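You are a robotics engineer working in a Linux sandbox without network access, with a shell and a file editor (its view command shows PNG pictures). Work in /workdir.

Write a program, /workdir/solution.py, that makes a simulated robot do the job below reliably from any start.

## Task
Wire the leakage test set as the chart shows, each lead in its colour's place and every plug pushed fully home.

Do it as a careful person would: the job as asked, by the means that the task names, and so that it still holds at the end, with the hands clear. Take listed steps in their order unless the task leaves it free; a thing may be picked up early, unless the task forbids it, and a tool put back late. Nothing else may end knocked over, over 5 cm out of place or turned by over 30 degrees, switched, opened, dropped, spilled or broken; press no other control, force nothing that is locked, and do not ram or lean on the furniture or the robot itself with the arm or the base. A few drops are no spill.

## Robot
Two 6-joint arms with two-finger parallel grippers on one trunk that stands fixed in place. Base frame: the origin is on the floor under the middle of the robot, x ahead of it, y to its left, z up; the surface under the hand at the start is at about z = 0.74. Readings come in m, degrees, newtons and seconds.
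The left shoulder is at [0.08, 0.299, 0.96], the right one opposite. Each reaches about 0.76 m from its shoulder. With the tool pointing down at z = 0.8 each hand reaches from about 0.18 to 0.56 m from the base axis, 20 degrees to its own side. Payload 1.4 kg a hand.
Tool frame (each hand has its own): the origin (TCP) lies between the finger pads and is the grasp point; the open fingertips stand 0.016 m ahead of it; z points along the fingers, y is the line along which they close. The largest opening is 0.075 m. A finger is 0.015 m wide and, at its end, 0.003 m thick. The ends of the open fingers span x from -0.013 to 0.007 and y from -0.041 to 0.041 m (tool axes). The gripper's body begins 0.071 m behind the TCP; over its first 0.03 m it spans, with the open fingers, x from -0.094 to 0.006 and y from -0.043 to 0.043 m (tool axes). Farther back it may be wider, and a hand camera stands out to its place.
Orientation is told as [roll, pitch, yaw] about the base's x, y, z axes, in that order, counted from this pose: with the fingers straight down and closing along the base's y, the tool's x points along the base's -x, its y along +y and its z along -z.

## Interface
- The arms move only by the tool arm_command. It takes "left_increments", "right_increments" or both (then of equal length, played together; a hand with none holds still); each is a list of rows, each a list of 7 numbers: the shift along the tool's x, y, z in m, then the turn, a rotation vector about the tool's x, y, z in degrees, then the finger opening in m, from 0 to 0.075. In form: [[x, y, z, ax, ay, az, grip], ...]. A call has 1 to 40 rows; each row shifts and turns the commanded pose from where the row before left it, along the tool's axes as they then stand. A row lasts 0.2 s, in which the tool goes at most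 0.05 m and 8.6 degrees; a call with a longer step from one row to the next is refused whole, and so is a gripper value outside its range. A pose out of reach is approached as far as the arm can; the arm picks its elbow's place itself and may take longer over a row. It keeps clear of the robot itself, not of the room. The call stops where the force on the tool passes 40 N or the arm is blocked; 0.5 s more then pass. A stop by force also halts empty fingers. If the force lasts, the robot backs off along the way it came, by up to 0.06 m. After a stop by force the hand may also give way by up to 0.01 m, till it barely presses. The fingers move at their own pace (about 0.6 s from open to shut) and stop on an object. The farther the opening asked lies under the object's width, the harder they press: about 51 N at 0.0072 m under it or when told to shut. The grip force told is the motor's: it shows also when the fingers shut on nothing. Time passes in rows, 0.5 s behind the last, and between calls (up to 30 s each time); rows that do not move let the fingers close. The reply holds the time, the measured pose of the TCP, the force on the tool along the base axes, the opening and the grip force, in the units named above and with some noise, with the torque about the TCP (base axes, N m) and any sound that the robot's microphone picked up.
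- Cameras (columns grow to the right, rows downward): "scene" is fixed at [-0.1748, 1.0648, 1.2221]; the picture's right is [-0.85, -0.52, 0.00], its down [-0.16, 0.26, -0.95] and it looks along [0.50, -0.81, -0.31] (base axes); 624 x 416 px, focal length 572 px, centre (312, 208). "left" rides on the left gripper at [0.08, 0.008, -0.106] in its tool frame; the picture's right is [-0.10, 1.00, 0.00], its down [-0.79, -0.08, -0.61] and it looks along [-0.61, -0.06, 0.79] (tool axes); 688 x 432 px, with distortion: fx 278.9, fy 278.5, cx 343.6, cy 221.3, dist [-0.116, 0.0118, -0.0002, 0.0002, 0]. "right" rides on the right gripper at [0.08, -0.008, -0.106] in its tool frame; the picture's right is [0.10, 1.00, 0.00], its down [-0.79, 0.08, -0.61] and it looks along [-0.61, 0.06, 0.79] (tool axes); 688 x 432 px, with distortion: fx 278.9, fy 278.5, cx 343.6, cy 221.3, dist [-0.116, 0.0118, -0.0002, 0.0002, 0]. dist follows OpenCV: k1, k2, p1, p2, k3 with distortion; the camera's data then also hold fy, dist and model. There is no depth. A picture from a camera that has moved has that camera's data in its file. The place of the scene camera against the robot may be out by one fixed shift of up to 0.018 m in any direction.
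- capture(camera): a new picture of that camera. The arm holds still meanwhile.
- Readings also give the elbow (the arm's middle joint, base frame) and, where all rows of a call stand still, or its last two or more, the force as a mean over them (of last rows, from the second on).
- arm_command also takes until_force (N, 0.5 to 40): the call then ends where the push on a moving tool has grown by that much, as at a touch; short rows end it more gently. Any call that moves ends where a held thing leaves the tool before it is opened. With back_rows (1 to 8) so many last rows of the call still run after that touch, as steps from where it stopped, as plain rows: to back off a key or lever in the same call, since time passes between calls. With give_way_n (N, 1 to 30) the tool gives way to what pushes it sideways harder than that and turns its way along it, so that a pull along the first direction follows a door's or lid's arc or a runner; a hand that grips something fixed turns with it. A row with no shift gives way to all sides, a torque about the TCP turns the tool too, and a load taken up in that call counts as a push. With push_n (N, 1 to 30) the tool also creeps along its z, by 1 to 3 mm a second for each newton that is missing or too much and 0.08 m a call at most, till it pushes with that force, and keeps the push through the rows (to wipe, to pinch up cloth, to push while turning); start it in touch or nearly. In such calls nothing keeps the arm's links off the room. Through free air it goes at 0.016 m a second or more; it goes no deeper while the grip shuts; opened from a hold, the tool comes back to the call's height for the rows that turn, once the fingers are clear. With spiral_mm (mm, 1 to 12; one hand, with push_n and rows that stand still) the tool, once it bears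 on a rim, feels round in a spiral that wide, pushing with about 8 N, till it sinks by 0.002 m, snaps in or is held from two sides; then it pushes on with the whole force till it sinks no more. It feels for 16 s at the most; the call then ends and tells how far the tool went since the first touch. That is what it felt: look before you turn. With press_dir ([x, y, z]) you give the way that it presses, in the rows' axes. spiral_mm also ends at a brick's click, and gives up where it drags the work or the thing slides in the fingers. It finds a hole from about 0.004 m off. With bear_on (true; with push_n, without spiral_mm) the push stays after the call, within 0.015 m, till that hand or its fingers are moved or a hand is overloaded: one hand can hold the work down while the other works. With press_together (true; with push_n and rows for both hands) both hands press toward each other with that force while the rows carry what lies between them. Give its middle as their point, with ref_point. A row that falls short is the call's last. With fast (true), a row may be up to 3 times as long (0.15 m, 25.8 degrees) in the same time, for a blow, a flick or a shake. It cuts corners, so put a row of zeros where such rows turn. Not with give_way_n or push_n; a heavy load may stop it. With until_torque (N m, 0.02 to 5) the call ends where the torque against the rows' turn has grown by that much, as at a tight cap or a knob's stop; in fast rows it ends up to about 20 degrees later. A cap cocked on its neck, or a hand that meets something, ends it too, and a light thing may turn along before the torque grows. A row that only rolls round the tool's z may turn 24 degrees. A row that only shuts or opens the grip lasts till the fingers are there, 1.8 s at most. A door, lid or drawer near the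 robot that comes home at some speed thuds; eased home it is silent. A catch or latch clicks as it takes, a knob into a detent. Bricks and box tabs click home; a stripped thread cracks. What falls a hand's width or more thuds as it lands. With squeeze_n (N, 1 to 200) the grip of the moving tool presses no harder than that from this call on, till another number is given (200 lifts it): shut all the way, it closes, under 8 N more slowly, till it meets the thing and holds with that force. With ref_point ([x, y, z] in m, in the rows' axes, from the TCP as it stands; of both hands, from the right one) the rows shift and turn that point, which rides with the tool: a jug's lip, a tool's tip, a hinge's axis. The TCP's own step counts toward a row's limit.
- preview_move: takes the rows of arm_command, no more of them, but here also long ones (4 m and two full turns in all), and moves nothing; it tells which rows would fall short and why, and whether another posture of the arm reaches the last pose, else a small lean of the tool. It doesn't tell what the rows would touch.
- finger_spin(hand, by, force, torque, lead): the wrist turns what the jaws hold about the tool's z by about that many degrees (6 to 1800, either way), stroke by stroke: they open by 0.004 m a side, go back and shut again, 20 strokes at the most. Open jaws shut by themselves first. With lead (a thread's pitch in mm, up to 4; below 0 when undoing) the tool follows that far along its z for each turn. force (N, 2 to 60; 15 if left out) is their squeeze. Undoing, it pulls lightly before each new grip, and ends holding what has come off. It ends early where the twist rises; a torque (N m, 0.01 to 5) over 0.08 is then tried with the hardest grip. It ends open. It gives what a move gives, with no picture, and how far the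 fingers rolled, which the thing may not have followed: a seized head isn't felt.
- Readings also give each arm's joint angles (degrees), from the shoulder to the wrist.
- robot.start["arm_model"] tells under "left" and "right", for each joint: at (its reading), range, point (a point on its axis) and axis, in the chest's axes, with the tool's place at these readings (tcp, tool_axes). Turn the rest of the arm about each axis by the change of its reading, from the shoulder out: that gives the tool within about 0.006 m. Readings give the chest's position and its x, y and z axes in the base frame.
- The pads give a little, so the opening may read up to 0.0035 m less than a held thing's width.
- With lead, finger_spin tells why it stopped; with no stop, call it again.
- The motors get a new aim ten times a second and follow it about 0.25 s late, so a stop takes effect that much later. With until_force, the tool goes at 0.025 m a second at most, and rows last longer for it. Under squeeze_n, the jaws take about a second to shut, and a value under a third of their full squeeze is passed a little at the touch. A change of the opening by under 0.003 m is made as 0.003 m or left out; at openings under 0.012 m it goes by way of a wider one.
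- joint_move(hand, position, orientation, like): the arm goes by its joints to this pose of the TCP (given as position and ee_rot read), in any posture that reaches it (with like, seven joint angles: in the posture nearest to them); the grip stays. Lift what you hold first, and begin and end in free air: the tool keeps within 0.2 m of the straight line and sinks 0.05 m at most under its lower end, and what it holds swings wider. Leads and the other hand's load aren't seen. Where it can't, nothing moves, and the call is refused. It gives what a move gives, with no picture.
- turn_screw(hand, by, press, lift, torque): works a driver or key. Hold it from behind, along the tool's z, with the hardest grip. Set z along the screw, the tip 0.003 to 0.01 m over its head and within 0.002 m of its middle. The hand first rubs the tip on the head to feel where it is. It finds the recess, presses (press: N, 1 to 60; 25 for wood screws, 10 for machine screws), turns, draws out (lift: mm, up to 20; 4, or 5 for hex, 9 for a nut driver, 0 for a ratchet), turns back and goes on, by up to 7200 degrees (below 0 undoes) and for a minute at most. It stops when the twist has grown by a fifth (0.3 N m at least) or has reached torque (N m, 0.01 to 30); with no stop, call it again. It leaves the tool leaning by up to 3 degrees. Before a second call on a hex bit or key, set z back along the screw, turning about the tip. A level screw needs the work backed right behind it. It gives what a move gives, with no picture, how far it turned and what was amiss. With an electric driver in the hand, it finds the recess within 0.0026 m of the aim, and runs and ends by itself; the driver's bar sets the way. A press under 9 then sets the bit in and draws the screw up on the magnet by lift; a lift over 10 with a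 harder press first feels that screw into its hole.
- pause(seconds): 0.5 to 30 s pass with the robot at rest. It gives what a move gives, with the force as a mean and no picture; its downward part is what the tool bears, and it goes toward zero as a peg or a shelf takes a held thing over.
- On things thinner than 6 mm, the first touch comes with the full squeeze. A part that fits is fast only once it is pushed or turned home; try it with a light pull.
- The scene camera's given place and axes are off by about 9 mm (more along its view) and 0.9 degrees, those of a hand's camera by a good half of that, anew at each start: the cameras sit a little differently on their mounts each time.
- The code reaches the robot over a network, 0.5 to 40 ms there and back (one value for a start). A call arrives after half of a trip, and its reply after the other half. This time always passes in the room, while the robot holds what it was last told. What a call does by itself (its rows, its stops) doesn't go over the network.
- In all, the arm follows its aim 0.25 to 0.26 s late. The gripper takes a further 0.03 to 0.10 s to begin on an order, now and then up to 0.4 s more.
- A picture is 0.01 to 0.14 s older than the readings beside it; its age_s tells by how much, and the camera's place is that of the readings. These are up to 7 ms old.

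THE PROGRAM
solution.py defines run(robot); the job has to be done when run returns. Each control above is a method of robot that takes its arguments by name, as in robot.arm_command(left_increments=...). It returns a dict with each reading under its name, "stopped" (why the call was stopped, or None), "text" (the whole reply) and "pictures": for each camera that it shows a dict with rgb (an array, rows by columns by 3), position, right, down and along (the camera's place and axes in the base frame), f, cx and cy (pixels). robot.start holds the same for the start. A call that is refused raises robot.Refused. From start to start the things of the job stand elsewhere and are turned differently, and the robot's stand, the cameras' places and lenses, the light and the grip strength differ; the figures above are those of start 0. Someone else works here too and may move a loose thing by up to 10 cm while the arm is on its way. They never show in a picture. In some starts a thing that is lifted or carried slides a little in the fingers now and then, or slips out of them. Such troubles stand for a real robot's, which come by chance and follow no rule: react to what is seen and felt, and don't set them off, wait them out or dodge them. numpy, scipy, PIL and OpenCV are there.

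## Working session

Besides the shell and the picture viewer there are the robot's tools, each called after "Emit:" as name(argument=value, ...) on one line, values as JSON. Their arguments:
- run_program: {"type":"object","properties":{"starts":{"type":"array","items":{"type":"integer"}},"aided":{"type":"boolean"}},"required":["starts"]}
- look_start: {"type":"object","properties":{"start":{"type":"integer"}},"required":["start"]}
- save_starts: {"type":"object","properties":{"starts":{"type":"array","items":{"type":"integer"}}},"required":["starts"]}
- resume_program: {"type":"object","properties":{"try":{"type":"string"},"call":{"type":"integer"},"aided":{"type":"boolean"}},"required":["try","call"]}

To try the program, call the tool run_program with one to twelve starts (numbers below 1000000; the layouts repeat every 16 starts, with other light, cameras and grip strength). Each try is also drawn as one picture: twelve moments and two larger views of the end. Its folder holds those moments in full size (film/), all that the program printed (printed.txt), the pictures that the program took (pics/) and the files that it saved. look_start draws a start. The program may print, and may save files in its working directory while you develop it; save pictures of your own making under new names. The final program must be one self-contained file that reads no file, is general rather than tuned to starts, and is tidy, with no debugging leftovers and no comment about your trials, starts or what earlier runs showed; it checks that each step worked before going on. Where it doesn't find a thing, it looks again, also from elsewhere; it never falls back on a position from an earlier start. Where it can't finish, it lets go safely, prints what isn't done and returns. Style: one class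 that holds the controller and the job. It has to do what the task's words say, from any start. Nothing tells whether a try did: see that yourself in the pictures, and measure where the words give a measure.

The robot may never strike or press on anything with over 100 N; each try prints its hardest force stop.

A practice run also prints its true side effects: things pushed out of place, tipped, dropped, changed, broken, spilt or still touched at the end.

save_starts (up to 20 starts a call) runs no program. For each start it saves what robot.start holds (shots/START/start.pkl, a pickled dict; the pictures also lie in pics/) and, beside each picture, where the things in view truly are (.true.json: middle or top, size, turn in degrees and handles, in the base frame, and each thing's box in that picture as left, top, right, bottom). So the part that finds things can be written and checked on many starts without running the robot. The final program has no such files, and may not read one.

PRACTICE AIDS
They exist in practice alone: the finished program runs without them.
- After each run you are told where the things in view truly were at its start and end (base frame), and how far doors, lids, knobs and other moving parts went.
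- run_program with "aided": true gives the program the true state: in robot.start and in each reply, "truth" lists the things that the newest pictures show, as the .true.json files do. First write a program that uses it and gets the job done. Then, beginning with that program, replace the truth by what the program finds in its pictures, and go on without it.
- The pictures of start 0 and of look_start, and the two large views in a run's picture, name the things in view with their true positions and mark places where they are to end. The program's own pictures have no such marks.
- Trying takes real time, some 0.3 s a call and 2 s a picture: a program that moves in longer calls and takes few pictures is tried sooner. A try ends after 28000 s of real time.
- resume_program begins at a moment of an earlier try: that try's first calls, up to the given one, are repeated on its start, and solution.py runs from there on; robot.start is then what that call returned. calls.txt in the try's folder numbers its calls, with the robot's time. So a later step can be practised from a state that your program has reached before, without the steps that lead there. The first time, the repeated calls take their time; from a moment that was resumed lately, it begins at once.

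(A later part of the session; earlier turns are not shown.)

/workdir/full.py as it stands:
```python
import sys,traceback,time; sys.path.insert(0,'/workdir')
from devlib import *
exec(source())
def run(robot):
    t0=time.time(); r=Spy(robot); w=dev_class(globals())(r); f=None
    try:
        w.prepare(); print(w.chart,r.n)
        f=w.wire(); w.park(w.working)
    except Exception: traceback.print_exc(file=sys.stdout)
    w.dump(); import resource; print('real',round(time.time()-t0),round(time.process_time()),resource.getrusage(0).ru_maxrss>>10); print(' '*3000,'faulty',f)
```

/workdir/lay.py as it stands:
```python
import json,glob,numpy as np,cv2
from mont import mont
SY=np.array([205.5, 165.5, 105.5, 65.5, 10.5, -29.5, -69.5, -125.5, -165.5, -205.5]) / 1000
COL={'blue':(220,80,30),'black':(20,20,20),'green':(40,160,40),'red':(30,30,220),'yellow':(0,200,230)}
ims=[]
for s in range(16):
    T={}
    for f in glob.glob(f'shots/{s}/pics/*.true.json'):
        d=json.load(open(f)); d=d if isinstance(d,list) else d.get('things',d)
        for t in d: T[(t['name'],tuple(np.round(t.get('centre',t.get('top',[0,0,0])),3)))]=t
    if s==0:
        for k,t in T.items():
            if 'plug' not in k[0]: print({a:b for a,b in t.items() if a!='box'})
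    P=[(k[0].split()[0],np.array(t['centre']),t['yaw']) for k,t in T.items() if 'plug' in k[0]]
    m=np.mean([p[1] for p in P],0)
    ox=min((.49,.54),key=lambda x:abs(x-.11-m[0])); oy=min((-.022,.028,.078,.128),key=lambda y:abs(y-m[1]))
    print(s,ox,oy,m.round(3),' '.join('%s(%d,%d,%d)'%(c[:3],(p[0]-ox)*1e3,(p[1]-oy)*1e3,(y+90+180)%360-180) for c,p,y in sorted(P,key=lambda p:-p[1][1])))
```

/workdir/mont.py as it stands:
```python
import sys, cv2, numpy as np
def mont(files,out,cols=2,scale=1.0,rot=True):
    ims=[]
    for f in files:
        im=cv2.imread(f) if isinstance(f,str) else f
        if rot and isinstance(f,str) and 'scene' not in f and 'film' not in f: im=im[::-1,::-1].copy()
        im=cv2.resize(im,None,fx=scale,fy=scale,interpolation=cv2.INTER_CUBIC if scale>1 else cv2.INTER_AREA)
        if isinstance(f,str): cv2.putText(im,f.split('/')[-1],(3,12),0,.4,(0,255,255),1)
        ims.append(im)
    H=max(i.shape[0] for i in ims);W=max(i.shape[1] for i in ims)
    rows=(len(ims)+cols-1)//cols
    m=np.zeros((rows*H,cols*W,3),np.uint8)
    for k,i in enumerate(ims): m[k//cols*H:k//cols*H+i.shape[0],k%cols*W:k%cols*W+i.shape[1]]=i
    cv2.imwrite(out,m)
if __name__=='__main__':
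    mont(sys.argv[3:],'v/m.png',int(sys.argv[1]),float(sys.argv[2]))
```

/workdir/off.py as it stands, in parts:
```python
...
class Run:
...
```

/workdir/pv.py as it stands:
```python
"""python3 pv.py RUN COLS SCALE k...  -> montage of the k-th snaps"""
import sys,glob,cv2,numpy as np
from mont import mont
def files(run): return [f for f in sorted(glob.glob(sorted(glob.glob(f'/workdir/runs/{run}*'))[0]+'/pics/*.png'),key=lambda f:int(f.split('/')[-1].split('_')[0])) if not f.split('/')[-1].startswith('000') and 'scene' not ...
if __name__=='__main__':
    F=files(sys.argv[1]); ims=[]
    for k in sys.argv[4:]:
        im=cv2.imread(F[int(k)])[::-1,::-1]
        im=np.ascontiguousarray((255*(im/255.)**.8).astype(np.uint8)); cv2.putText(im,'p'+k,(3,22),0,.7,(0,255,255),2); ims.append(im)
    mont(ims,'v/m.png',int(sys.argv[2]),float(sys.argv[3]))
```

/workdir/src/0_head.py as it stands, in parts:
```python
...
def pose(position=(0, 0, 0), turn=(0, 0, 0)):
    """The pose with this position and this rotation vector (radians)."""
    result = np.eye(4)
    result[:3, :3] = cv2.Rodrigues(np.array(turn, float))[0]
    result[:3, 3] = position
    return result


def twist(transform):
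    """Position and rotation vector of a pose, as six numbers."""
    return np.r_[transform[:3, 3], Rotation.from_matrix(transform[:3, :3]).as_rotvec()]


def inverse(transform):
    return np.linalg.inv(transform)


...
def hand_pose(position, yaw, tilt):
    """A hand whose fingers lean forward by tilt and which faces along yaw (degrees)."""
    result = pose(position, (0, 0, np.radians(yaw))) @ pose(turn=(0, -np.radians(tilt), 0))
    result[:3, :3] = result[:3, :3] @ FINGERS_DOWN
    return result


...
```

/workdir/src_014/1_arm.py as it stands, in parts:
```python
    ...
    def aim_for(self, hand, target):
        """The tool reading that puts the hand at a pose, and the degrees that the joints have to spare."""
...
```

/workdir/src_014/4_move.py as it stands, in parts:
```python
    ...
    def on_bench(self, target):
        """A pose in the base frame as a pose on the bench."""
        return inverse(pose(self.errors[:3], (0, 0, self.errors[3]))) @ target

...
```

```bash
cd /workdir; export OMP_NUM_THREADS=1; python3 - <<'E'
from off import *
r=Run('015_start8'); w=r.w
for yaw in (0,12,25,37,49):
    a=hand_pose((-.160,-.1775,.058),yaw,28); b=pose((0,0,.09))@a; c=w.on_bench(hand_pose((0.28, 0.42, 0.99), 0, 0))
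    out=[w.aim_for('left',a)[1]]
    ch=twist(inverse(b)@c)
    for s in np.linspace(0,1,8): out.append(w.aim_for('left',b@pose(s*ch[:3],s*ch[3:]))[1])
    print(yaw,np.round(out))
print(r.V[104]['pose'])
E
```

```text
0 [ 35. -90.  29.  33.  33.  28.  22.  15.   8.]
12 [ 21. -90.  23.  30.  31.  28.  22.  15.   8.]
25 [-90. -90.  15.  25.  28.  26.  22.  15.   8.]
37 [-90. -90.   6.  21.  25.  25.  21.  15.   8.]
49 [-90. -90.  -4.  16.  23.  24.  21.  15.   8.]
[[-0.0838  0.7636  0.6403 -0.3012]
 [ 0.9964  0.0733  0.043  -0.3103]
 [-0.0141  0.6416 -0.7669  0.3002]
 [ 0.      0.      0.      1.    ]]
```

```bash
cd /workdir; cp solution.py full.py; cat > solution.py <<'E'
def run(robot):
    def show(o): print({k:v for k,v in o.items() if not k.startswith(('left','right','chest','pictures','truth'))}, o['left_position'])
    show(robot.arm_command(left_increments=[[-.01,0,0,0,0,0,.07]]*3))
    show(robot.arm_command(left_increments=[[-.02,0,-.01,0,0,0,.07]]*25+[[.02,0,0,0,0,0,.07]]*10))
    show(robot.joint_move(hand='left',position=[.28,.42,.99],orientation=[0,0,0],like=robot.start['left_joint angles']))
    print(' '*100)
E
```

```text
(no output)
```

Emit:
run_program(starts=[1], aided=true)

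```text
start 1: the program ran to its end; ended at 4 s after 3 calls; force stops 0; side effects: none; picture: runs/016_start1/film.png
truly, at the start (base frame, m): blue test lead middle [0.349, 0.356, 0.743]; blue banana plug middle [0.469, 0.356, 0.747], turned -102.0 degrees; blue banana plug middle [0.46, 0.311, 0.747], turned -102.0 degrees; black test lead middle [0.353, 0.21, 0.743]; black banana plug middle [0.466, 0.249, 0.747], turned -82.0 degrees; black banana plug middle [0.473, 0.204, 0.747], turned -82.0 degrees; green test lead middle [0.375, 0.12, 0.743]; green banana plug middle [0.491, 0.15, 0.747], turned -86.0 degrees; green banana plug middle [0.494, 0.104, 0.747], turned -86.0 degrees; red test lead middle [0.297, 0.001, 0.745]; red banana plug middle [0.398, 0.066, 0.747], turned -66.0 degrees; red banana plug middle [0.416, 0.022, 0.747], turned -72.0 degrees; yellow test lead middle [0.332, 0.001, 0.743]; yellow banana plug middle [0.444, -0.042, 0.747], turned -122.0 degrees; yellow banana plug middle [0.42, -0.081, 0.747], turned -121.0 degrees; dial panel middle [0.38, -0.388, 0.768], turned -90.0 degrees
truly, at the end (base frame, m): blue test lead middle [0.349, 0.356, 0.743]; blue banana plug middle [0.469, 0.356, 0.747], turned -102.0 degrees; blue banana plug middle [0.46, 0.311, 0.747], turned -102.0 degrees; black test lead middle [0.353, 0.21, 0.743]; black banana plug middle [0.466, 0.249, 0.747], turned -82.0 degrees; black banana plug middle [0.473, 0.204, 0.747], turned -82.0 degrees; green test lead middle [0.375, 0.12, 0.743]; green banana plug middle [0.491, 0.15, 0.747], turned -86.0 degrees; green banana plug middle [0.494, 0.104, 0.747], turned -86.0 degrees; red test lead middle [0.297, 0.001, 0.745]; red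 banana plug middle [0.398, 0.066, 0.747], turned -66.0 degrees; red banana plug middle [0.416, 0.022, 0.747], turned -72.0 degrees; yellow test lead middle [0.332, 0.001, 0.743]; yellow banana plug middle [0.444, -0.042, 0.747], turned -122.0 degrees; yellow banana plug middle [0.42, -0.081, 0.747], turned -121.0 degrees; dial panel middle [0.38, -0.388, 0.768], turned -90.0 degrees
eft_grasp_force: 0.1\nleft_joint angles: [-0.8, 7.7, 0.0, 94.3, 78.1, 90.2, -1.0]\nleft_elbow: [0.1151, 0.3011, 1.222]\nright_position: [0.3003, -0.3919, 0.9873]\nright_ee_rot: [-0.3, 0.2, -0.2]\nright_ft_force: [0.1, -1.2, -0.6]\nright_wrist_torque: [0.03, 0.0, 0.01]\nright_finger_gap: 0.075\nright_grasp_force: 0.0\nright_joint angles: [-17.7, 5.8, 0.0, 96.9, 77.4, 90.4, -17.6]\nright_elbow: [0.1051, -0.3138, 1.2232]\nleft joints allow a turn about the tool's z of: [120.0, -120.0]\nchest position: [0.0001, -0.0, 0.96]\nchest axes: [[1.0, 0.0, 0.0], [0.0, 1.0, 0.0], [0.0, 0.0, 1.0]]", 'clock': 1.2} [0.3233, 0.305, 0.989]
{'stopped': None, 'text': "clock: 2.5\nleft_position: [0.3803, 0.304, 1.016]\nleft_ee_rot: [0.4, -0.1, -0.4]\nleft_ft_force: [3.5, 0.2, 2.4]\nleft_wrist_torque: [0.04, 0.03, 0.0]\nleft_finger_gap: 0.0699\nleft_grasp_force: 0.0\nleft_joint angles: [-0.4, 21.5, 0.0, 70.7, 87.6, 90.4, -0.8]\nleft_elbow: [0.1768, 0.301, 1.2059]\nleft hand out of reach, approached as far as the arm can: row 4 (row 4: joint 4 at its end (1 is at the shoulder); short by 0.024 m and 0.0 degrees)\nright_position: [0.3003, -0.3919, 0.9872]\nright_ee_rot: [-0.3, 0.2, -0.2]\nright_ft_force: [0.1, 0.7, -0.5]\nright_wrist_torque: [0.03, -0.05, -0.03]\nright_finger_gap: 0.075\nright_grasp_force: 0.0\nright_joint angles: [-17.7, 5.8, 0.0, 96.9, 77.4, 90.4, -17.6]\nright_elbow: [0.1051, -0.3138, 1.2232]\nleft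 joints allow a turn about the tool's z of: [120.0, -120.0]\nchest position: [0.0001, -0.0, 0.96]\nchest axes: [[1.0, 0.0, 0.0], [0.0, 1.0, 0.0], [0.0, 0.0, 1.0]]", 'clock': 2.5} [0.3803, 0.304, 1.016]
{'stopped': None, 'text': 'clock: 3.6\nleft_position: [0.2807, 0.421, 0.9905]\nleft_ee_rot: [0.2, -0.1, 0.1]\nleft_ft_force: [2.4, 0.5, 1.1]\nleft_wrist_torque: [0.06, 0.0, 0.05]\nleft_finger_gap: 0.0699\nleft_grasp_force: 0.1\nleft_joint angles: [-24.5, 4.0, 0.0, 98.1, 77.7, 90.1, -24.4]\nleft_elbow: [0.0951, 0.3159, 1.2231]\nright_position: [0.3004, -0.3917, 0.9872]\nright_ee_rot: [-0.3, 0.2, -0.1]\nright_ft_force: [0.1, -0.4, 1.0]\nright_wrist_torque: [0.01, 0.01, -0.03]\nright_finger_gap: 0.075\nright_grasp_force: 0.0\nright_joint angles: [-17.7, 5.8, 0.0, 96.9, 77.4, 90.4, -17.6]\nright_elbow: [0.1051, -0.3138, 1.2232]\nchest position: [0.0001, -0.0, 0.96]\nchest axes: [[1.0, 0.0001, 0.0], [-0.0001, 1.0, 0.0], [0.0, 0.0, 1.0]]', 'clock': 3.6} [0.2807, 0.421, 0.9905]
```

```bash
cd /workdir; cat >> lay.py <<'E'
E
cat > lay2.py <<'E'
import json,glob,numpy as np,cv2,itertools
SY=np.array([205.5, 165.5, 105.5, 65.5, 10.5, -29.5, -69.5, -125.5, -165.5, -205.5]) / 1000
CH=['black', 'red', 'red', 'yellow', 'black', 'blue', 'green', 'green', 'yellow', 'blue']
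def under(c,p):
    l,r=SY[[i for i in range(10) if CH[i]==c]]; m=(l+r)/2
    o=[(0,l),(-.06,l),(-.15,m+.047),(-.19,m+.015),(-.19,m-.015),(-.15,m-.047),(-.06,r),(0,r)]
    return cv2.pointPolygonTest(np.float32(o),tuple(map(float,p)),True)
for s in range(16):
    T={}
    for f in glob.glob(f'shots/{s}/pics/*.true.json'):
        d=json.load(open(f)); d=d if isinstance(d,list) else d.get('things',d)
        for t in d: T[(t['name'],tuple(np.round(t.get('centre',t.get('top',[0,0,0])),3)))]=t
    P=[(k[0].split()[0],np.array(t['centre']),np.radians(t['yaw']+90)) for k,t in T.items() if 'plug' in k[0]]
    m=np.mean([p[1] for p in P],0)
    ox=min((.49,.54),key=lambda x:abs(x-.11-m[0])); oy=min((-.022,.028,.078,.128),key=lambda y:abs(y-m[1]))
    P=[(c,p[:2]-[ox,oy]-.0085*np.array([np.cos(y),np.sin(y)])) for c,p,y in P]
    def cov(o): return [(c[:3],int(p[1]*1e3),int(1e3*max(under(k,p) for k in o[:o.index(c)]))) for c,p in P if o.index(c) and max(under(k,p) for k in o[:o.index(c)])>-.02]
    O=sorted(itertools.permutations(set(CH)),key=lambda o:(len(cov(o)),o.index('black')))
    II=('black','red','green','yellow','blue')
    print(s,[c[:3] for c in O[0]],cov(O[0]),'| II',cov(II) if O[0]!=II else '')
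E
python3 lay2.py
```

```text
0 ['bla', 'red', 'gre', 'yel', 'blu'] [('blu', 186, 17), ('gre', 30, -16)] | II 
1 ['bla', 'red', 'gre', 'yel', 'blu'] [('blu', 184, 4), ('gre', 21, 10)] | II 
2 ['bla', 'red', 'gre', 'yel', 'blu'] [('blu', 173, 5)] | II 
3 ['bla', 'red', 'gre', 'yel', 'blu'] [('blu', 164, 11), ('gre', 20, 0)] | II 
4 ['bla', 'red', 'gre', 'yel', 'blu'] [('blu', 198, -16)] | II 
5 ['bla', 'red', 'gre', 'yel', 'blu'] [('blu', 198, -19), ('gre', 31, -9)] | II 
6 ['bla', 'red', 'gre', 'yel', 'blu'] [('blu', 196, -1), ('gre', 41, -7)] | II 
7 ['bla', 'red', 'gre', 'yel', 'blu'] [('blu', 176, 5)] | II 
8 ['bla', 'red', 'yel', 'blu', 'gre'] [('blu', 186, -9), ('gre', 52, 40), ('gre', 6, 50)] | II [('blu', 186, -9), ('gre', 52, 40), ('gre', 6, -3), ('yel', -146, -19)]
9 ['bla', 'red', 'gre', 'yel', 'blu'] [('blu', 201, 4), ('gre', 6, -18)] | II 
10 ['bla', 'red', 'gre', 'yel', 'blu'] [('blu', 172, 4)] | II 
11 ['bla', 'red', 'blu', 'gre', 'yel'] [('blu', 190, -12)] | II [('blu', 190, -12)]
12 ['bla', 'red', 'gre', 'yel', 'blu'] [('gre', 18, -4)] | II 
13 ['bla', 'red', 'gre', 'yel', 'blu'] [('blu', 190, -9), ('gre', 33, -16)] | II 
14 ['bla', 'red', 'gre', 'yel', 'blu'] [('blu', 197, 4), ('gre', 17, -2)] | II 
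15 ['blu', 'gre', 'bla', 'red', 'yel'] [('red', -87, 47), ('red', -130, 55)] | II [('blu', 155, 16), ('blu', 111, 39), ('gre', 53, 28), ('gre', 7, -10)]
```

```bash
cd /workdir; cp full.py solution.py; ls; wc -l src/*.py; cat src/0_head.py src/1_arm.py
```

```text
__pycache__
a1.py
a2.py
a3.py
a4.py
a5.py
a6.py
a7.py
an.py
ba.pkl
dev.py
devlib.py
ed.py
ev.pkl
ev.py
full.py
hv.py
ih.pkl
ih.py
ihF.pkl
init.pkl
k1.py
k2.py
lay.py
lay2.py
lg.sh
mkih.py
mont.py
off.py
pics
pp.py
pred.pkl
pred0.pkl
pv.py
runs
sh.py
shots
sm.py
solution.py
src
src_014
start0
t1.py
t10.py
t11.py
t12.py
t13.py
t2.py
t3.py
t4.py
t5.py
t6.py
t7.py
t8.py
t9.py
top.py
v
  158 src/0_head.py
   98 src/1_arm.py
  267 src/2_see.py
  203 src/3_plug.py
   86 src/4_move.py
  497 src/5_job.py
 1309 total
"""Wire the leakage test set as its chart shows.

All work is planned in the bench frame: its origin lies on the bench top under the middle of the
instruments' fronts, x points into the instruments, y to the left along them and z up.  Each hand's
camera finds this frame from the sockets and panels, which also calibrates the arm's readings.
A plug's frame lies in the middle of its body, with x along the pin.  A hand's frame lies between
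the lowest corners of its fingertips, with the tool's axes.  Poses are 4 x 4 matrices.
"""
import itertools
from types import SimpleNamespace

import cv2
import numpy as np
from scipy.spatial.transform import Rotation

HANDS = ("left", "right")
SIDE = {"left": 1, "right": -1}
JOINTS = [0, 1, 3, 4, 5, 6]
FINGERS_DOWN = np.diag([-1.0, 1.0, -1.0])

# The test set (m): sockets from left to right, panels as (middle, half width).
SOCKET_Y = np.array([205.5, 165.5, 105.5, 65.5, 10.5, -29.5, -69.5, -125.5, -165.5, -205.5]) / 1000
SOCKET_Z, SOCKET_RADIUS = 0.040, 0.00785
PANELS = np.array([[185.5, 47.0], [85.5, 41.6], [-29.5, 62.2], [-165.5, 62.1]]) / 1000
PANEL_TOP = 0.072

# A plug (m): half its body, the rounding of its edges, its dim rim in pictures, its pin and its strain relief.
BODY, ROUNDING, RIM = np.array([0.016, 0.007, 0.007]), 0.002, 0.0003
PIN_TIP, PIN_RADIUS = 0.033, 0.002
PIN_LENGTH = PIN_TIP - BODY[0]
RELIEF_END, RELIEF_RADII = -0.028, (0.0045, 0.0024)

# The leads' hues, as log(R/G) and log(B/G) less those of the bench top.
HUES = {"blue": (-0.35, 0.57), "green": (-0.70, -0.62), "red": (1.20, -0.18), "yellow": (0.30, -1.15),
        "black": (0.17, -0.08)}

# The order in which the leads come to lie least over plugs that are still to be taken.
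ORDER = ("red", "green", "yellow", "blue", "black")

# The chart's inks, as shares of its white.
INKS = {"black": (0.25, 0.25, 0.25), "red": (0.75, 0.25, 0.25), "green": (0.25, 0.62, 0.35),
        "blue": (0.25, 0.40, 0.80), "yellow": (0.95, 0.78, 0.28)}

# How far a plug may be from where it is expected (m, radians): lying on the bench, and in the fingers.
LYING = (0.01, 0.01, 0.0006, 0.03, 0.03, 0.3)
PROPPED = (0.01, 0.005, 0.005, 0.4, 0.15, 0.3)
SQUARED = (0.006, 0.001, 0.0002, 0.02, 0.02, 0.02)
HELD = (0.0004, 0.0007, 0.003, 0.02, 0.1, 0.02)
SEATED = (0.005, 0.0005, 0.0003, 0.05, 0.015, 0.03)

# The stiffness of the arms' joints (N m per radian), and the lean of the fingers on a plug (degrees).
STIFFNESS = np.array([250.0, 300.0, 200.0, 14.0, 12.0, 8.0])
TILT = 28
FLEX = 0.00025  # m per N that the readings run ahead of a pushing hand

# The pushes on a plug, in turn: force (N), pitch and yaw (degrees).  A lead that pulls by SNAG (N) is caught.
PUSHES = [(force, 0, 0) for force in (0, 4, 7, 10, 12, 14, 16, 18)] + [
    (force, size * pitch, size * yaw) for force, size in ((18, 2), (19, 4), (21, 2))
    for pitch, yaw in ((-1, 0), (1, 0), (0, 1), (0, -1))] + [(21, 0, 0)]
SNAG = 16
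SLACK = 0.28  # m that a lead's plugs can be apart without a pull
HOME = 0.0015  # m that a plug may seem to stand out

# The fingertips in the tool frame, and the corners of a finger from its tip (y outward).
FINGERTIPS = np.array([0.007, 0.0, 0.016])
FINGER = np.array([[0, 0, 0], [0, 2, 0], [-12, 0, 0], [-12, 2, 0], [0, 24, -56], [0, 26, -72], [0, 2, -72],
                   [-75, 2, -68], [-75, 26, -68]]) / 1000
GRIPPER = np.array(list(itertools.product((-0.1, 0.003), (-0.048, 0.048), (-0.1, -0.068))))
OPEN = 0.075


def pose(position=(0, 0, 0), turn=(0, 0, 0)):
    """The pose with this position and this rotation vector (radians)."""
    result = np.eye(4)
    result[:3, :3] = cv2.Rodrigues(np.array(turn, float))[0]
    result[:3, 3] = position
    return result


def twist(transform):
    """Position and rotation vector of a pose, as six numbers."""
    return np.r_[transform[:3, 3], Rotation.from_matrix(transform[:3, :3]).as_rotvec()]


def inverse(transform):
    return np.linalg.inv(transform)


def apply(transform, points):
    return np.asarray(points) @ transform[:3, :3].T + transform[:3, 3]


def unit(vectors):
    return vectors / np.linalg.norm(vectors, axis=-1, keepdims=True)


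def heading(transform):
    """The direction of a pose's x axis on the bench (radians)."""
    return np.arctan2(transform[1, 0], transform[0, 0])


def facing(hand):
    """The direction on the bench in which a hand faces (radians)."""
    return np.arctan2(-hand[0, 1], hand[1, 1])


def hand_pose(position, yaw, tilt):
    """A hand whose fingers lean forward by tilt and which faces along yaw (degrees)."""
    result = pose(position, (0, 0, np.radians(yaw))) @ pose(turn=(0, -np.radians(tilt), 0))
    result[:3, :3] = result[:3, :3] @ FINGERS_DOWN
    return result


def lying(x, y, yaw=0.0):
    """The pose of a plug that lies flat on the bench (yaw in radians)."""
    return pose((x, y, BODY[2]), (0, 0, yaw))


def lattice(*axes):
    """All points whose coordinates are taken from these lists."""
    return np.array(list(itertools.product(*axes)), float)


def sample(image, pixels):
    """The image's values at an array of (column, row) places."""
    flat = pixels.reshape(-1, 2).astype(np.float32)
    padded = np.r_[flat, np.zeros((1024 - len(flat) % 1024, 2), np.float32)].reshape(-1, 1024, 2)
    values = cv2.remap(image, padded, None, cv2.INTER_LINEAR, borderMode=cv2.BORDER_REPLICATE)
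    return values.reshape(padded.size // 2, -1)[:len(flat)].reshape(pixels.shape[:-1] + image.shape[2:])


def ramp(values, low, high):
    return np.clip((values - low) / (high - low), 0, 1)


class LeakageSetWiring:
    """Controller and job: finds the test set, reads the chart and plugs the five leads in."""

    class Stuck(Exception):
        """A step did not work; the text tells which."""

    def __init__(self, robot):
        self.robot = robot
        self.reading = robot.start
        self.arm = robot.start["arm_model"]
        self.chest = np.array(robot.start["chest position"])
        self.grip = {hand: robot.start[hand + "_finger_gap"] for hand in HANDS}
        self.mount = {hand: inverse(self.tool_reading(hand)) @ self.camera_reading(robot.start["pictures"][hand])
                      for hand in HANDS}
        self.fingertips = {hand: inverse(self.mount[hand]) @ pose(FINGERTIPS) for hand in HANDS}
        self.errors, self.error_spread = self.expected_errors()
        self.sightings = []
        self.bench_colour = {}
        self.chart = None
        self.plugged = {}
        self.loose = {colour: [] for colour in HUES}
        self.working = HANDS[0]

    # ---------------------------------------------------------------- the arms and their errors

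    def tool_reading(self, hand):
        result = pose(self.reading[hand + "_position"])
        angles = self.reading[hand + "_ee_rot"]
        result[:3, :3] = Rotation.from_euler("xyz", angles, degrees=True).as_matrix() @ FINGERS_DOWN
        return result

    def joint_reading(self, hand):
        return np.array(self.reading[hand + "_joint angles"])[JOINTS]

    @staticmethod
    def camera_reading(picture):
        result = pose(picture["position"])
        result[:3, :3] = Rotation.from_matrix(np.c_[picture["right"], picture["down"], picture["along"]]).as_matrix()
        return result

    @staticmethod
    def expected_errors():
        """Mean and spread of the unknowns: the bench's place (x, y, z, yaw), then for each arm six
        joint offsets, three compliances (per N m of gravity) and the shift and turn of its camera."""
        mean = np.r_[np.zeros(6), np.radians([0.03, 0.06, 0.45]), np.zeros(6)]
        spread = np.r_[np.radians([0.5, 0.5, 0.6, 2.5, 2.5, 2.5, 0.05, 0.08, 0.25]), [0.005] * 3, [0.01] * 3]
        return np.r_[0.5, 0.0, 0.74, 0.0, mean, mean], np.r_[0.3, 0.3, 0.01, 0.05, spread, spread]

    @staticmethod
    def turn_about(axis, point, angle):
        result = pose(turn=axis * angle)
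        result[:3, 3] = point - result[:3, :3] @ point
        return result

    def posture(self, hand, joints):
        """Axes, gravity torques and tool pose of an arm at these joint angles, in the base frame."""
        model, moved, axes, points = self.arm[hand], pose(self.chest), [], []
        for index, angle in zip(JOINTS, joints):
            axes.append(moved[:3, :3] @ unit(np.array(model["axis"][index])))
            points.append(apply(moved, model["point"][index]))
            moved = self.turn_about(axes[-1], points[-1], np.radians(angle - model["at"][index])) @ moved
        tool = pose(model["tcp"])
        tool[:3, :3] = Rotation.from_matrix(np.array(model["tool_axes"]).T).as_matrix()
        tool, axes, points = moved @ tool, np.array(axes), np.array(points)
        masses = np.array([points[2], points[3], 0.6 * points[5] + 0.4 * tool[:3, 3]])
        weights = 9.81 * np.array([[0, 0, 0], [1.5, 1, 1], [0, 1, 1], [0, 0, 1], [0, 0, 1], [0, 0, 1]])
        levers = weights @ masses - weights.sum(1)[:, None] * points
        torques = (np.cross(levers, [0, 0, -1]) * axes).sum(1)
        return SimpleNamespace(joints=joints, axes=axes, points=points, torques=torques, tool=tool)

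    def corrections(self, hand, posture, errors=None):
        """The poses (before, after) that turn a camera's reading into its true pose on the bench."""
        errors = self.errors if errors is None else errors
        own = errors[4:19] if hand == "left" else errors[19:]
        angles = own[:6] + np.r_[0, own[6:9], own[8], 0] * posture.torques
        before = inverse(pose(errors[:3], (0, 0, errors[3])))
        for axis, point, angle in zip(posture.axes, posture.points, angles):
            before = before @ self.turn_about(axis, point, angle)
        return before, pose(own[9:12], own[12:])

    def where(self, hand):
        """The hand's true pose on the bench."""
        before, after = self.corrections(hand, self.posture(hand, self.joint_reading(hand)))
        return before @ self.tool_reading(hand) @ self.mount[hand] @ after @ self.fingertips[hand]

    def aim_for(self, hand, target):
        """The tool reading that puts the hand at a pose, and the degrees that the joints have to spare."""
        limits = np.array(self.arm[hand]["range"])[JOINTS]
        posture = self.posture(hand, np.array([0.0, 25.0, 100.0, 40.0, 90.0, 0.0]))
        for _ in range(25):
            before, after = self.corrections(hand, posture)
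            aim = inverse(before) @ target @ inverse(self.mount[hand] @ after @ self.fingertips[hand])
            miss = np.r_[aim[:3, 3] - posture.tool[:3, 3], twist(aim @ inverse(posture.tool))[3:]]
            if np.abs(miss).max() < 2e-4:
                return aim, min((posture.joints - limits[:, 0]).min(), (limits[:, 1] - posture.joints).min())
            jacobian = np.c_[np.cross(posture.axes, posture.tool[:3, 3] - posture.points), posture.axes].T
            step = np.degrees(np.linalg.solve(jacobian.T @ jacobian + 1e-5 * np.eye(6), jacobian.T @ miss))
            posture = self.posture(hand, posture.joints + step * min(1, 25 / np.abs(step).max()))
        return aim, -90.0

    def calibrate(self):
        """Fit the bench's place and the arms' errors to all sightings of the instruments."""
        mean, spread = self.expected_errors()
        nudges = np.diag(spread * 1e-3)

        def misses(errors, sighting):
            before, after = self.corrections(sighting.hand, sighting.posture, errors)
            return sighting.weight @ twist(before @ sighting.read @ after @ sighting.inverse)

        for _ in range(4):
            normal, gradient = np.diag(spread ** -2), (self.errors - mean) / spread ** 2
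            for sighting in self.sightings:
                miss = misses(self.errors, sighting)
                jacobian = np.zeros((6, len(mean)))
                for i in np.r_[0:4, 4:19] if sighting.hand == "left" else np.r_[0:4, 19:34]:
                    jacobian[:, i] = (misses(self.errors + nudges[i], sighting) - miss) / nudges[i, i]
                trust = 1 / max(1, np.linalg.norm(miss) / 3)
                normal += trust * jacobian.T @ jacobian
                gradient += trust * jacobian.T @ miss
            self.errors = self.errors - np.linalg.solve(normal, gradient)
```

```bash
cd /workdir; cat src/2_see.py
```

```text
    # ---------------------------------------------------------------- pictures and outlines

    def snap(self, hand):
        """A picture of this hand's camera, with the camera's pose as the readings give it."""
        lens = self.robot.capture(camera=hand)["pictures"][hand]
        view = SimpleNamespace(hand=hand, lens=lens, read=self.camera_reading(lens),
                               rgb=cv2.GaussianBlur(np.asarray(lens["rgb"], np.float32), (0, 0), 0.6),
                               posture=self.posture(hand, self.joint_reading(hand)),
                               gap=self.reading[hand + "_finger_gap"], maps={})
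        self.predict(view)
        return view

    def look(self, hand):
        """A picture whose camera pose is trued on the instruments, as far as they show."""
        view = self.snap(hand)
        self.fit_panels(view, np.r_[[0.0015] * 3, [0.005] * 3], (4, 3, 2))
        return view

    def predict(self, view):
        before, after = self.corrections(view.hand, view.posture)
        view.pose = before @ view.read @ after

    def hand_in(self, view):
        return view.pose @ self.fingertips[view.hand]

    @staticmethod
    def project(lens, points):
        """Pixels of points in the camera's frame; those outside the lens's field land far off."""
        depth = np.maximum(points[..., 2], 1e-3)
        x, y = points[..., 0] / depth, points[..., 1] / depth
        k1, k2, p1, p2, k3 = lens["dist"]
        r2 = x * x + y * y
        inner = np.minimum(r2, 4.0)
        gain = 1 + inner * (k1 + inner * (k2 + inner * k3))
        u = lens["f"] * (x * gain + 2 * p1 * x * y + p2 * (r2 + 2 * x * x)) + lens["cx"]
        v = lens["fy"] * (y * gain + p1 * (r2 + 2 * y * y) + 2 * p2 * x * y) + lens["cy"]
        return np.clip(np.stack([u, v], -1), -5000, 5000)

    @staticmethod
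    def rays(lens, pixels):
        """Unit directions of pixels in the camera's frame."""
        matrix = np.array([[lens["f"], 0, lens["cx"]], [0, lens["fy"], lens["cy"]], [0, 0, 1]])
        flat = cv2.undistortPointsIter(np.array(pixels, float).reshape(-1, 1, 2), matrix, np.array(lens["dist"], float),
                                       None, None, (cv2.TERM_CRITERIA_COUNT, 30, 0)).reshape(-1, 2)
        return unit(np.c_[flat, np.ones(len(flat))])

    def pixels(self, view, points):
        return self.project(view.lens, apply(inverse(view.pose), points))

    def cover(self, view, mask, points):
        """Mark in the mask what the hull of these points (camera frame) hides."""
        hull = cv2.convexHull(np.round(self.project(view.lens, points) * 8).astype(np.int32))
        cv2.fillConvexPoly(mask, hull, 1, shift=3)

    def clear_mask(self, view):
        """1 where neither the gripper nor a plugged plug hides the bench or the instruments."""
        if "clear" not in view.maps:
            mask = np.zeros(view.rgb.shape[:2], np.float32)
            for side in (-1, 1):
                corners = (FINGER + [0, view.gap / 2, 0]) * [1, side, 1]
                self.cover(view, mask, apply(self.fingertips[view.hand], corners))
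            self.cover(view, mask, apply(self.fingertips[view.hand], GRIPPER))
            plug = lattice((-1, 1), (-1, 1), (-1, 1)) * BODY
            for socket in self.plugged:
                self.cover(view, mask, apply(inverse(view.pose) @ self.seat(socket), plug))
            mask[[0, -1]] = mask[:, [0, -1]] = 1
            view.maps["clear"] = 1 - cv2.dilate(mask, np.ones((5, 5)))
        return view.maps["clear"]

    @staticmethod
    def find_edges(image, pixels, normals, reach):
        """Distance along each normal to the nearby place where the image falls off, and that fall."""
        steps = np.arange(-reach - 1, reach + 1.01, 0.5)
        beside = np.array([-1.0, 0.0, 1.0])[:, None, None] * (normals[:, ::-1] * [1, -1])
        places = pixels[:, None] + steps[:, None] * normals[:, None] + beside[:, :, None]
        profile = sample(image, places).mean(0).reshape(len(pixels), len(steps), -1)
        change, steps = profile[:, :-2] - profile[:, 2:], steps[1:-1]
        fall = np.sqrt((change ** 2).mean(2)) * np.where(change.sum(2) > 0, 1, 0.3)
        peaks = (fall[:, 1:-1] >= fall[:, :-2]) & (fall[:, 1:-1] > fall[:, 2:])
        best = (peaks * fall[:, 1:-1] * np.exp(-0.5 * (steps[1:-1] / reach) ** 2)).argmax(1) + 1
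        index = np.arange(len(pixels))
        before, top, after = (fall[index, best + k] for k in (-1, 0, 1))
        fraction = np.clip((before - after) / np.minimum(before - 2 * top + after, -1e-6), -1, 1)
        return steps[best] + 0.25 * fraction, top * peaks[index, best - 1]

    def outline_in(self, lens, points, normals, tangents):
        """Pixels and outward picture normals of outline points (camera frame)."""
        pixels = self.project(lens, points)
        along = self.project(lens, points + 1e-4 * tangents) - pixels
        outward = self.project(lens, points + 1e-4 * normals) - pixels
        across = unit(along[:, ::-1] * [1, -1] + 1e-9)
        return pixels, across * np.where((across * outward).sum(1) < 0, -1, 1)[:, None]

    def align(self, edges, placed, prior, spread, tolerance):
        """Move a thing's pose until its points lie on their edges, which are given for each picture as (lens,
        the pose's parent frame in the camera's, points, pixels, normals).  Returns the pose, the pixel misses
        and the information that the edges give."""
        def misses(step):
            moved = placed @ pose(step[:3], step[3:])
            return np.concatenate([((self.project(lens, apply(frame @ moved, points)) - targets) * normals).sum(1)
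                                   for lens, frame, points, targets, normals in edges])

        miss, step = misses(np.zeros(6)), np.zeros(6)
        jacobian = np.array([(misses(nudge) - miss) / 1e-5 for nudge in 1e-5 * np.eye(6)]).T
        strayed = twist(inverse(prior) @ placed)
        for scale in np.r_[np.linspace(4 * tolerance, tolerance, 8), [tolerance] * 8]:
            weighted = jacobian.T / (1 + ((miss + jacobian @ step) / scale) ** 2)
            information = weighted @ jacobian
            step = -np.linalg.solve(information + spread, weighted @ miss + spread @ strayed)
        return placed @ pose(step[:3], step[3:]), miss + jacobian @ step, information

    # ---------------------------------------------------------------- the instruments

    @staticmethod
    def seat(socket):
        """The pose of a plug that is fully home."""
        return pose((-BODY[0], SOCKET_Y[socket], SOCKET_Z))

    def panel_outline(self):
        """Points on the rims of the free sockets and the panels, with normals that leave the grey."""
        angles = np.arange(16) * np.pi / 8
        ring = np.c_[0 * angles, np.cos(angles), np.sin(angles)]
        parts = [([0, y, SOCKET_Z] + SOCKET_RADIUS * ring, -ring)
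                 for socket, y in enumerate(SOCKET_Y) if socket not in self.plugged]
        for middle, half in PANELS:
            top = np.linspace([0, middle - 0.9 * half, PANEL_TOP], [0, middle + 0.9 * half, PANEL_TOP], 20)
            parts.append((top, np.tile([0.0, 0.0, 1.0], (20, 1))))
            for side in (-1.0, 1.0):
                edge = np.linspace([0, middle + side * half, 0.009], [0, middle + side * half, PANEL_TOP - 0.005], 14)
                parts.append((edge, np.tile([0.0, side, 0.0], (14, 1))))
        return np.vstack([part[0] for part in parts]), np.vstack([part[1] for part in parts])

    def fit_panels(self, view, spread, reaches):
        """True the view's pose on the panels' edges; returns how many fit and their information."""
        points, normals = self.panel_outline()
        placed = prior = inverse(view.pose)
        lever = np.eye(6)
        lever[:3, 3:] = np.cross(np.eye(3), view.pose[:3, 3]).T
        stiffness = lever.T @ np.diag(spread ** -2) @ lever
        for reach in reaches:
            turn = placed[:3, :3].T
            pixels, across = self.outline_in(view.lens, apply(placed, points), normals @ turn,
                                             np.cross([1, 0, 0], normals) @ turn)
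            offsets, falls = self.find_edges(view.rgb, pixels, across, reach)
            found = (sample(self.clear_mask(view), pixels) > 0.99) & (falls > 0.04 * sample(view.rgb, pixels).mean(1) + 0.5)
            if found.sum() < 40:
                return 0, None
            targets = pixels + offsets[:, None] * across
            edges = [(view.lens, pose(), points[found], targets[found], across[found])]
            placed, miss, information = self.align(edges, placed, prior, stiffness, reach / 5)
        view.pose = inverse(placed)
        return (np.abs(miss) < 0.5).sum(), information

    def sighting(self, view, information):
        """What a view tells about the arm's errors, allowing for the play of the joints."""
        lever = np.eye(6)
        lever[:3, 3:] = -np.cross(np.eye(3), view.pose[:3, 3]).T
        play = lever @ np.diag(np.r_[[0.0007] * 3, [0.0025] * 3] ** 2) @ lever.T
        covariance = np.linalg.inv(information + np.eye(6)) + play
        return SimpleNamespace(hand=view.hand, posture=view.posture, read=view.read, inverse=inverse(view.pose),
                               weight=np.linalg.inv(np.linalg.cholesky(covariance)))

    @staticmethod
    def dark_discs(view):
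        """Pixels and contrast of dark discs on a lighter ground."""
        grey = np.log(view.rgb.mean(2) + 8)
        best = np.zeros_like(grey)
        for radius, flatness in itertools.product((4, 5, 6.3, 8, 10, 12.5), (0.7, 1.0)):
            smooth = cv2.GaussianBlur(grey, (0, 0), 0.2 * radius)
            contrast = []
            for angle in np.arange(8) * np.pi / 4:
                dx, dy = radius * np.cos(angle), radius * flatness * np.sin(angle)
                outer, inner = (cv2.warpAffine(smooth, np.float32([[1, 0, k * dx], [0, 1, k * dy]]), grey.shape[::-1],
                                               borderMode=cv2.BORDER_REPLICATE) for k in (1.4, 0.6))
                contrast.append(outer - inner)
            best = np.maximum(best, (np.min(contrast, 0) + np.mean(contrast, 0) - np.std(contrast, 0)) / 2)
        rows, columns = np.nonzero((best == cv2.dilate(best, np.ones((9, 9)))) & (best > 0.15))
        order = np.argsort(-best[rows, columns])[:40]
        return np.c_[columns, rows][order].astype(float), best[rows, columns][order]

    def find_sockets(self, view):
        """Match the row of sockets with no idea of its place; returns a sighting or None."""
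        pixels, contrast = self.dark_discs(view)
        rays = self.rays(view.lens, pixels) @ view.read[:3, :3].T if len(pixels) else []
        worth, lines = np.minimum(2 * contrast, 1), set()
        for first, second in itertools.combinations(rays, 2):
            normal = unit(np.cross(first, second))
            if abs(normal[1]) < 0.5:
                lines.add(tuple(np.nonzero(np.abs(rays @ normal) * view.lens["f"] < 2)[0]))
        triples = SOCKET_Y[np.array(list(itertools.combinations(range(10), 3)))]
        share = (triples[:, 0] - triples[:, 1]) / (triples[:, 0] - triples[:, 2])
        best_score, best = 0, None
        for line in sorted(lines, key=lambda members: -worth[list(members)].sum())[:4]:
            line = np.array(sorted(line, key=lambda index: -rays[index, 1]))
            for left, middle, right in itertools.combinations(rays[line], 3):
                parts = np.linalg.lstsq(np.c_[left, right], middle, rcond=None)[0]
                first = np.outer(parts[0] / (1 - share), left)
                span = first - np.outer(parts[1] / share, right)
                first *= ((triples[:, 0] - triples[:, 2]) / np.linalg.norm(span, axis=1))[:, None]
                span = unit(span)
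                rows = first[:, None] + (SOCKET_Y - triples[:, :1])[..., None] * span[:, None]
                height = rows[:, :, 2].mean(1) + view.read[2, 3] - self.errors[2] - SOCKET_Z
                for row in rows[(span[:, 1] > 0.9) & (np.abs(span[:, 2]) < 0.17) & (np.abs(height) < 0.07)]:
                    miss = np.linalg.norm(np.cross(row[:, None], rays[line]), axis=2) / 0.003
                    score = (np.clip(1 - miss.min(1) ** 2, 0, 1) * worth[line[miss.argmin(1)]]).sum()
                    if score > best_score:
                        best_score, best = score, (row, miss.min(1) < 1, line[miss.argmin(1)])
        if best is None or best[1].sum() < 8:
            return None
        row, matched, discs = best
        along = unit(row[0] - row[-1])
        ahead = unit(np.cross(along, [0, 0, 1]))
        bench = pose()
        bench[:3, :3] = np.c_[ahead, along, np.cross(ahead, along)]
        bench[:3, 3] = view.read[:3, 3] + row.mean(0) - bench[:3, :3] @ [0, SOCKET_Y.mean(), SOCKET_Z]
        points = np.repeat(np.c_[np.zeros(10), SOCKET_Y, np.full(10, SOCKET_Z)][matched], 2, 0)
        placed = inverse(view.read) @ bench
        edges = [(view.lens, pose(), points, np.repeat(pixels[discs[matched]], 2, 0), np.tile(np.eye(2), (matched.sum(), 1)))]
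        placed, _, information = self.align(edges, placed, placed, 100 * np.eye(6), 1.0)
        view.pose = inverse(placed)
        return self.sighting(view, information)

    def refit_views(self, views):
        """Calibrate on the panels' edges in these views; returns the views in which they fit."""
        for leans in (np.radians([-3, -1.5, 0, 1.5, 3]), [0.0]):
            sightings, good = [], []
            for view in views:
                self.predict(view)
                start, fits = view.pose, []
                for lean in leans:
                    view.pose = self.turn_about(np.array([0, 1, 0]), np.array([0, 0, SOCKET_Z]), lean) @ start
                    fits.append(self.fit_panels(view, np.r_[[0.01] * 3, [0.03] * 3], (5, 3, 2, 2)) + (view.pose,))
                count, information, view.pose = max(fits, key=lambda fit: fit[0])
                if count > 110:
                    sightings.append(self.sighting(view, information))
                    good.append(view)
            if len(good) < 3:
                return []
            self.sightings = [old for old in self.sightings if old.hand != views[0].hand] + sightings
            self.calibrate()
        return good

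    def find_fingertips(self, views):
        """Place the fingertips in the camera's frame, from pictures with the fingers open."""
        hand, lens = views[0].hand, views[0].lens
        grey = np.sort([view.rgb.mean(2) / np.median(view.rgb) for view in views], 0)[-2:].mean(0)
        nominal = inverse(self.mount[hand]) @ pose(FINGERTIPS)
        tips = []
        for side in (-1, 1):
            corner = self.project(lens, apply(nominal, [0, side * views[0].gap / 2, 0]))
            grid = corner + np.stack(np.meshgrid(*[np.arange(-34, 34, 0.25)] * 2), -1)
            patch = sample(grey.astype(np.float32), grid)
            dark = patch < (np.percentile(patch, 4) + np.percentile(patch, 70)) / 2
            labels = cv2.connectedComponents(dark.astype(np.uint8))[1]
            finger = grid[labels == np.bincount(labels[-1], dark[-1]).argmax()]
            end = finger[finger[:, 1] < finger[:, 1].min() + 1.6]
            tips.append([end[:, 0].mean(), finger[:, 1].min()])
        rays = self.rays(lens, tips)
        across = nominal[:3, 1]
        depths = np.linalg.lstsq(np.c_[-rays[0], rays[1]], across * (views[0].gap + 0.0022), rcond=None)[0]
        found = nominal.copy()
        found[:3, 3] = depths @ rays / 2
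        if np.linalg.norm(found[:3, 3] - nominal[:3, 3]) > 0.02:
            return False
        self.fingertips[hand] = found
        return True
```

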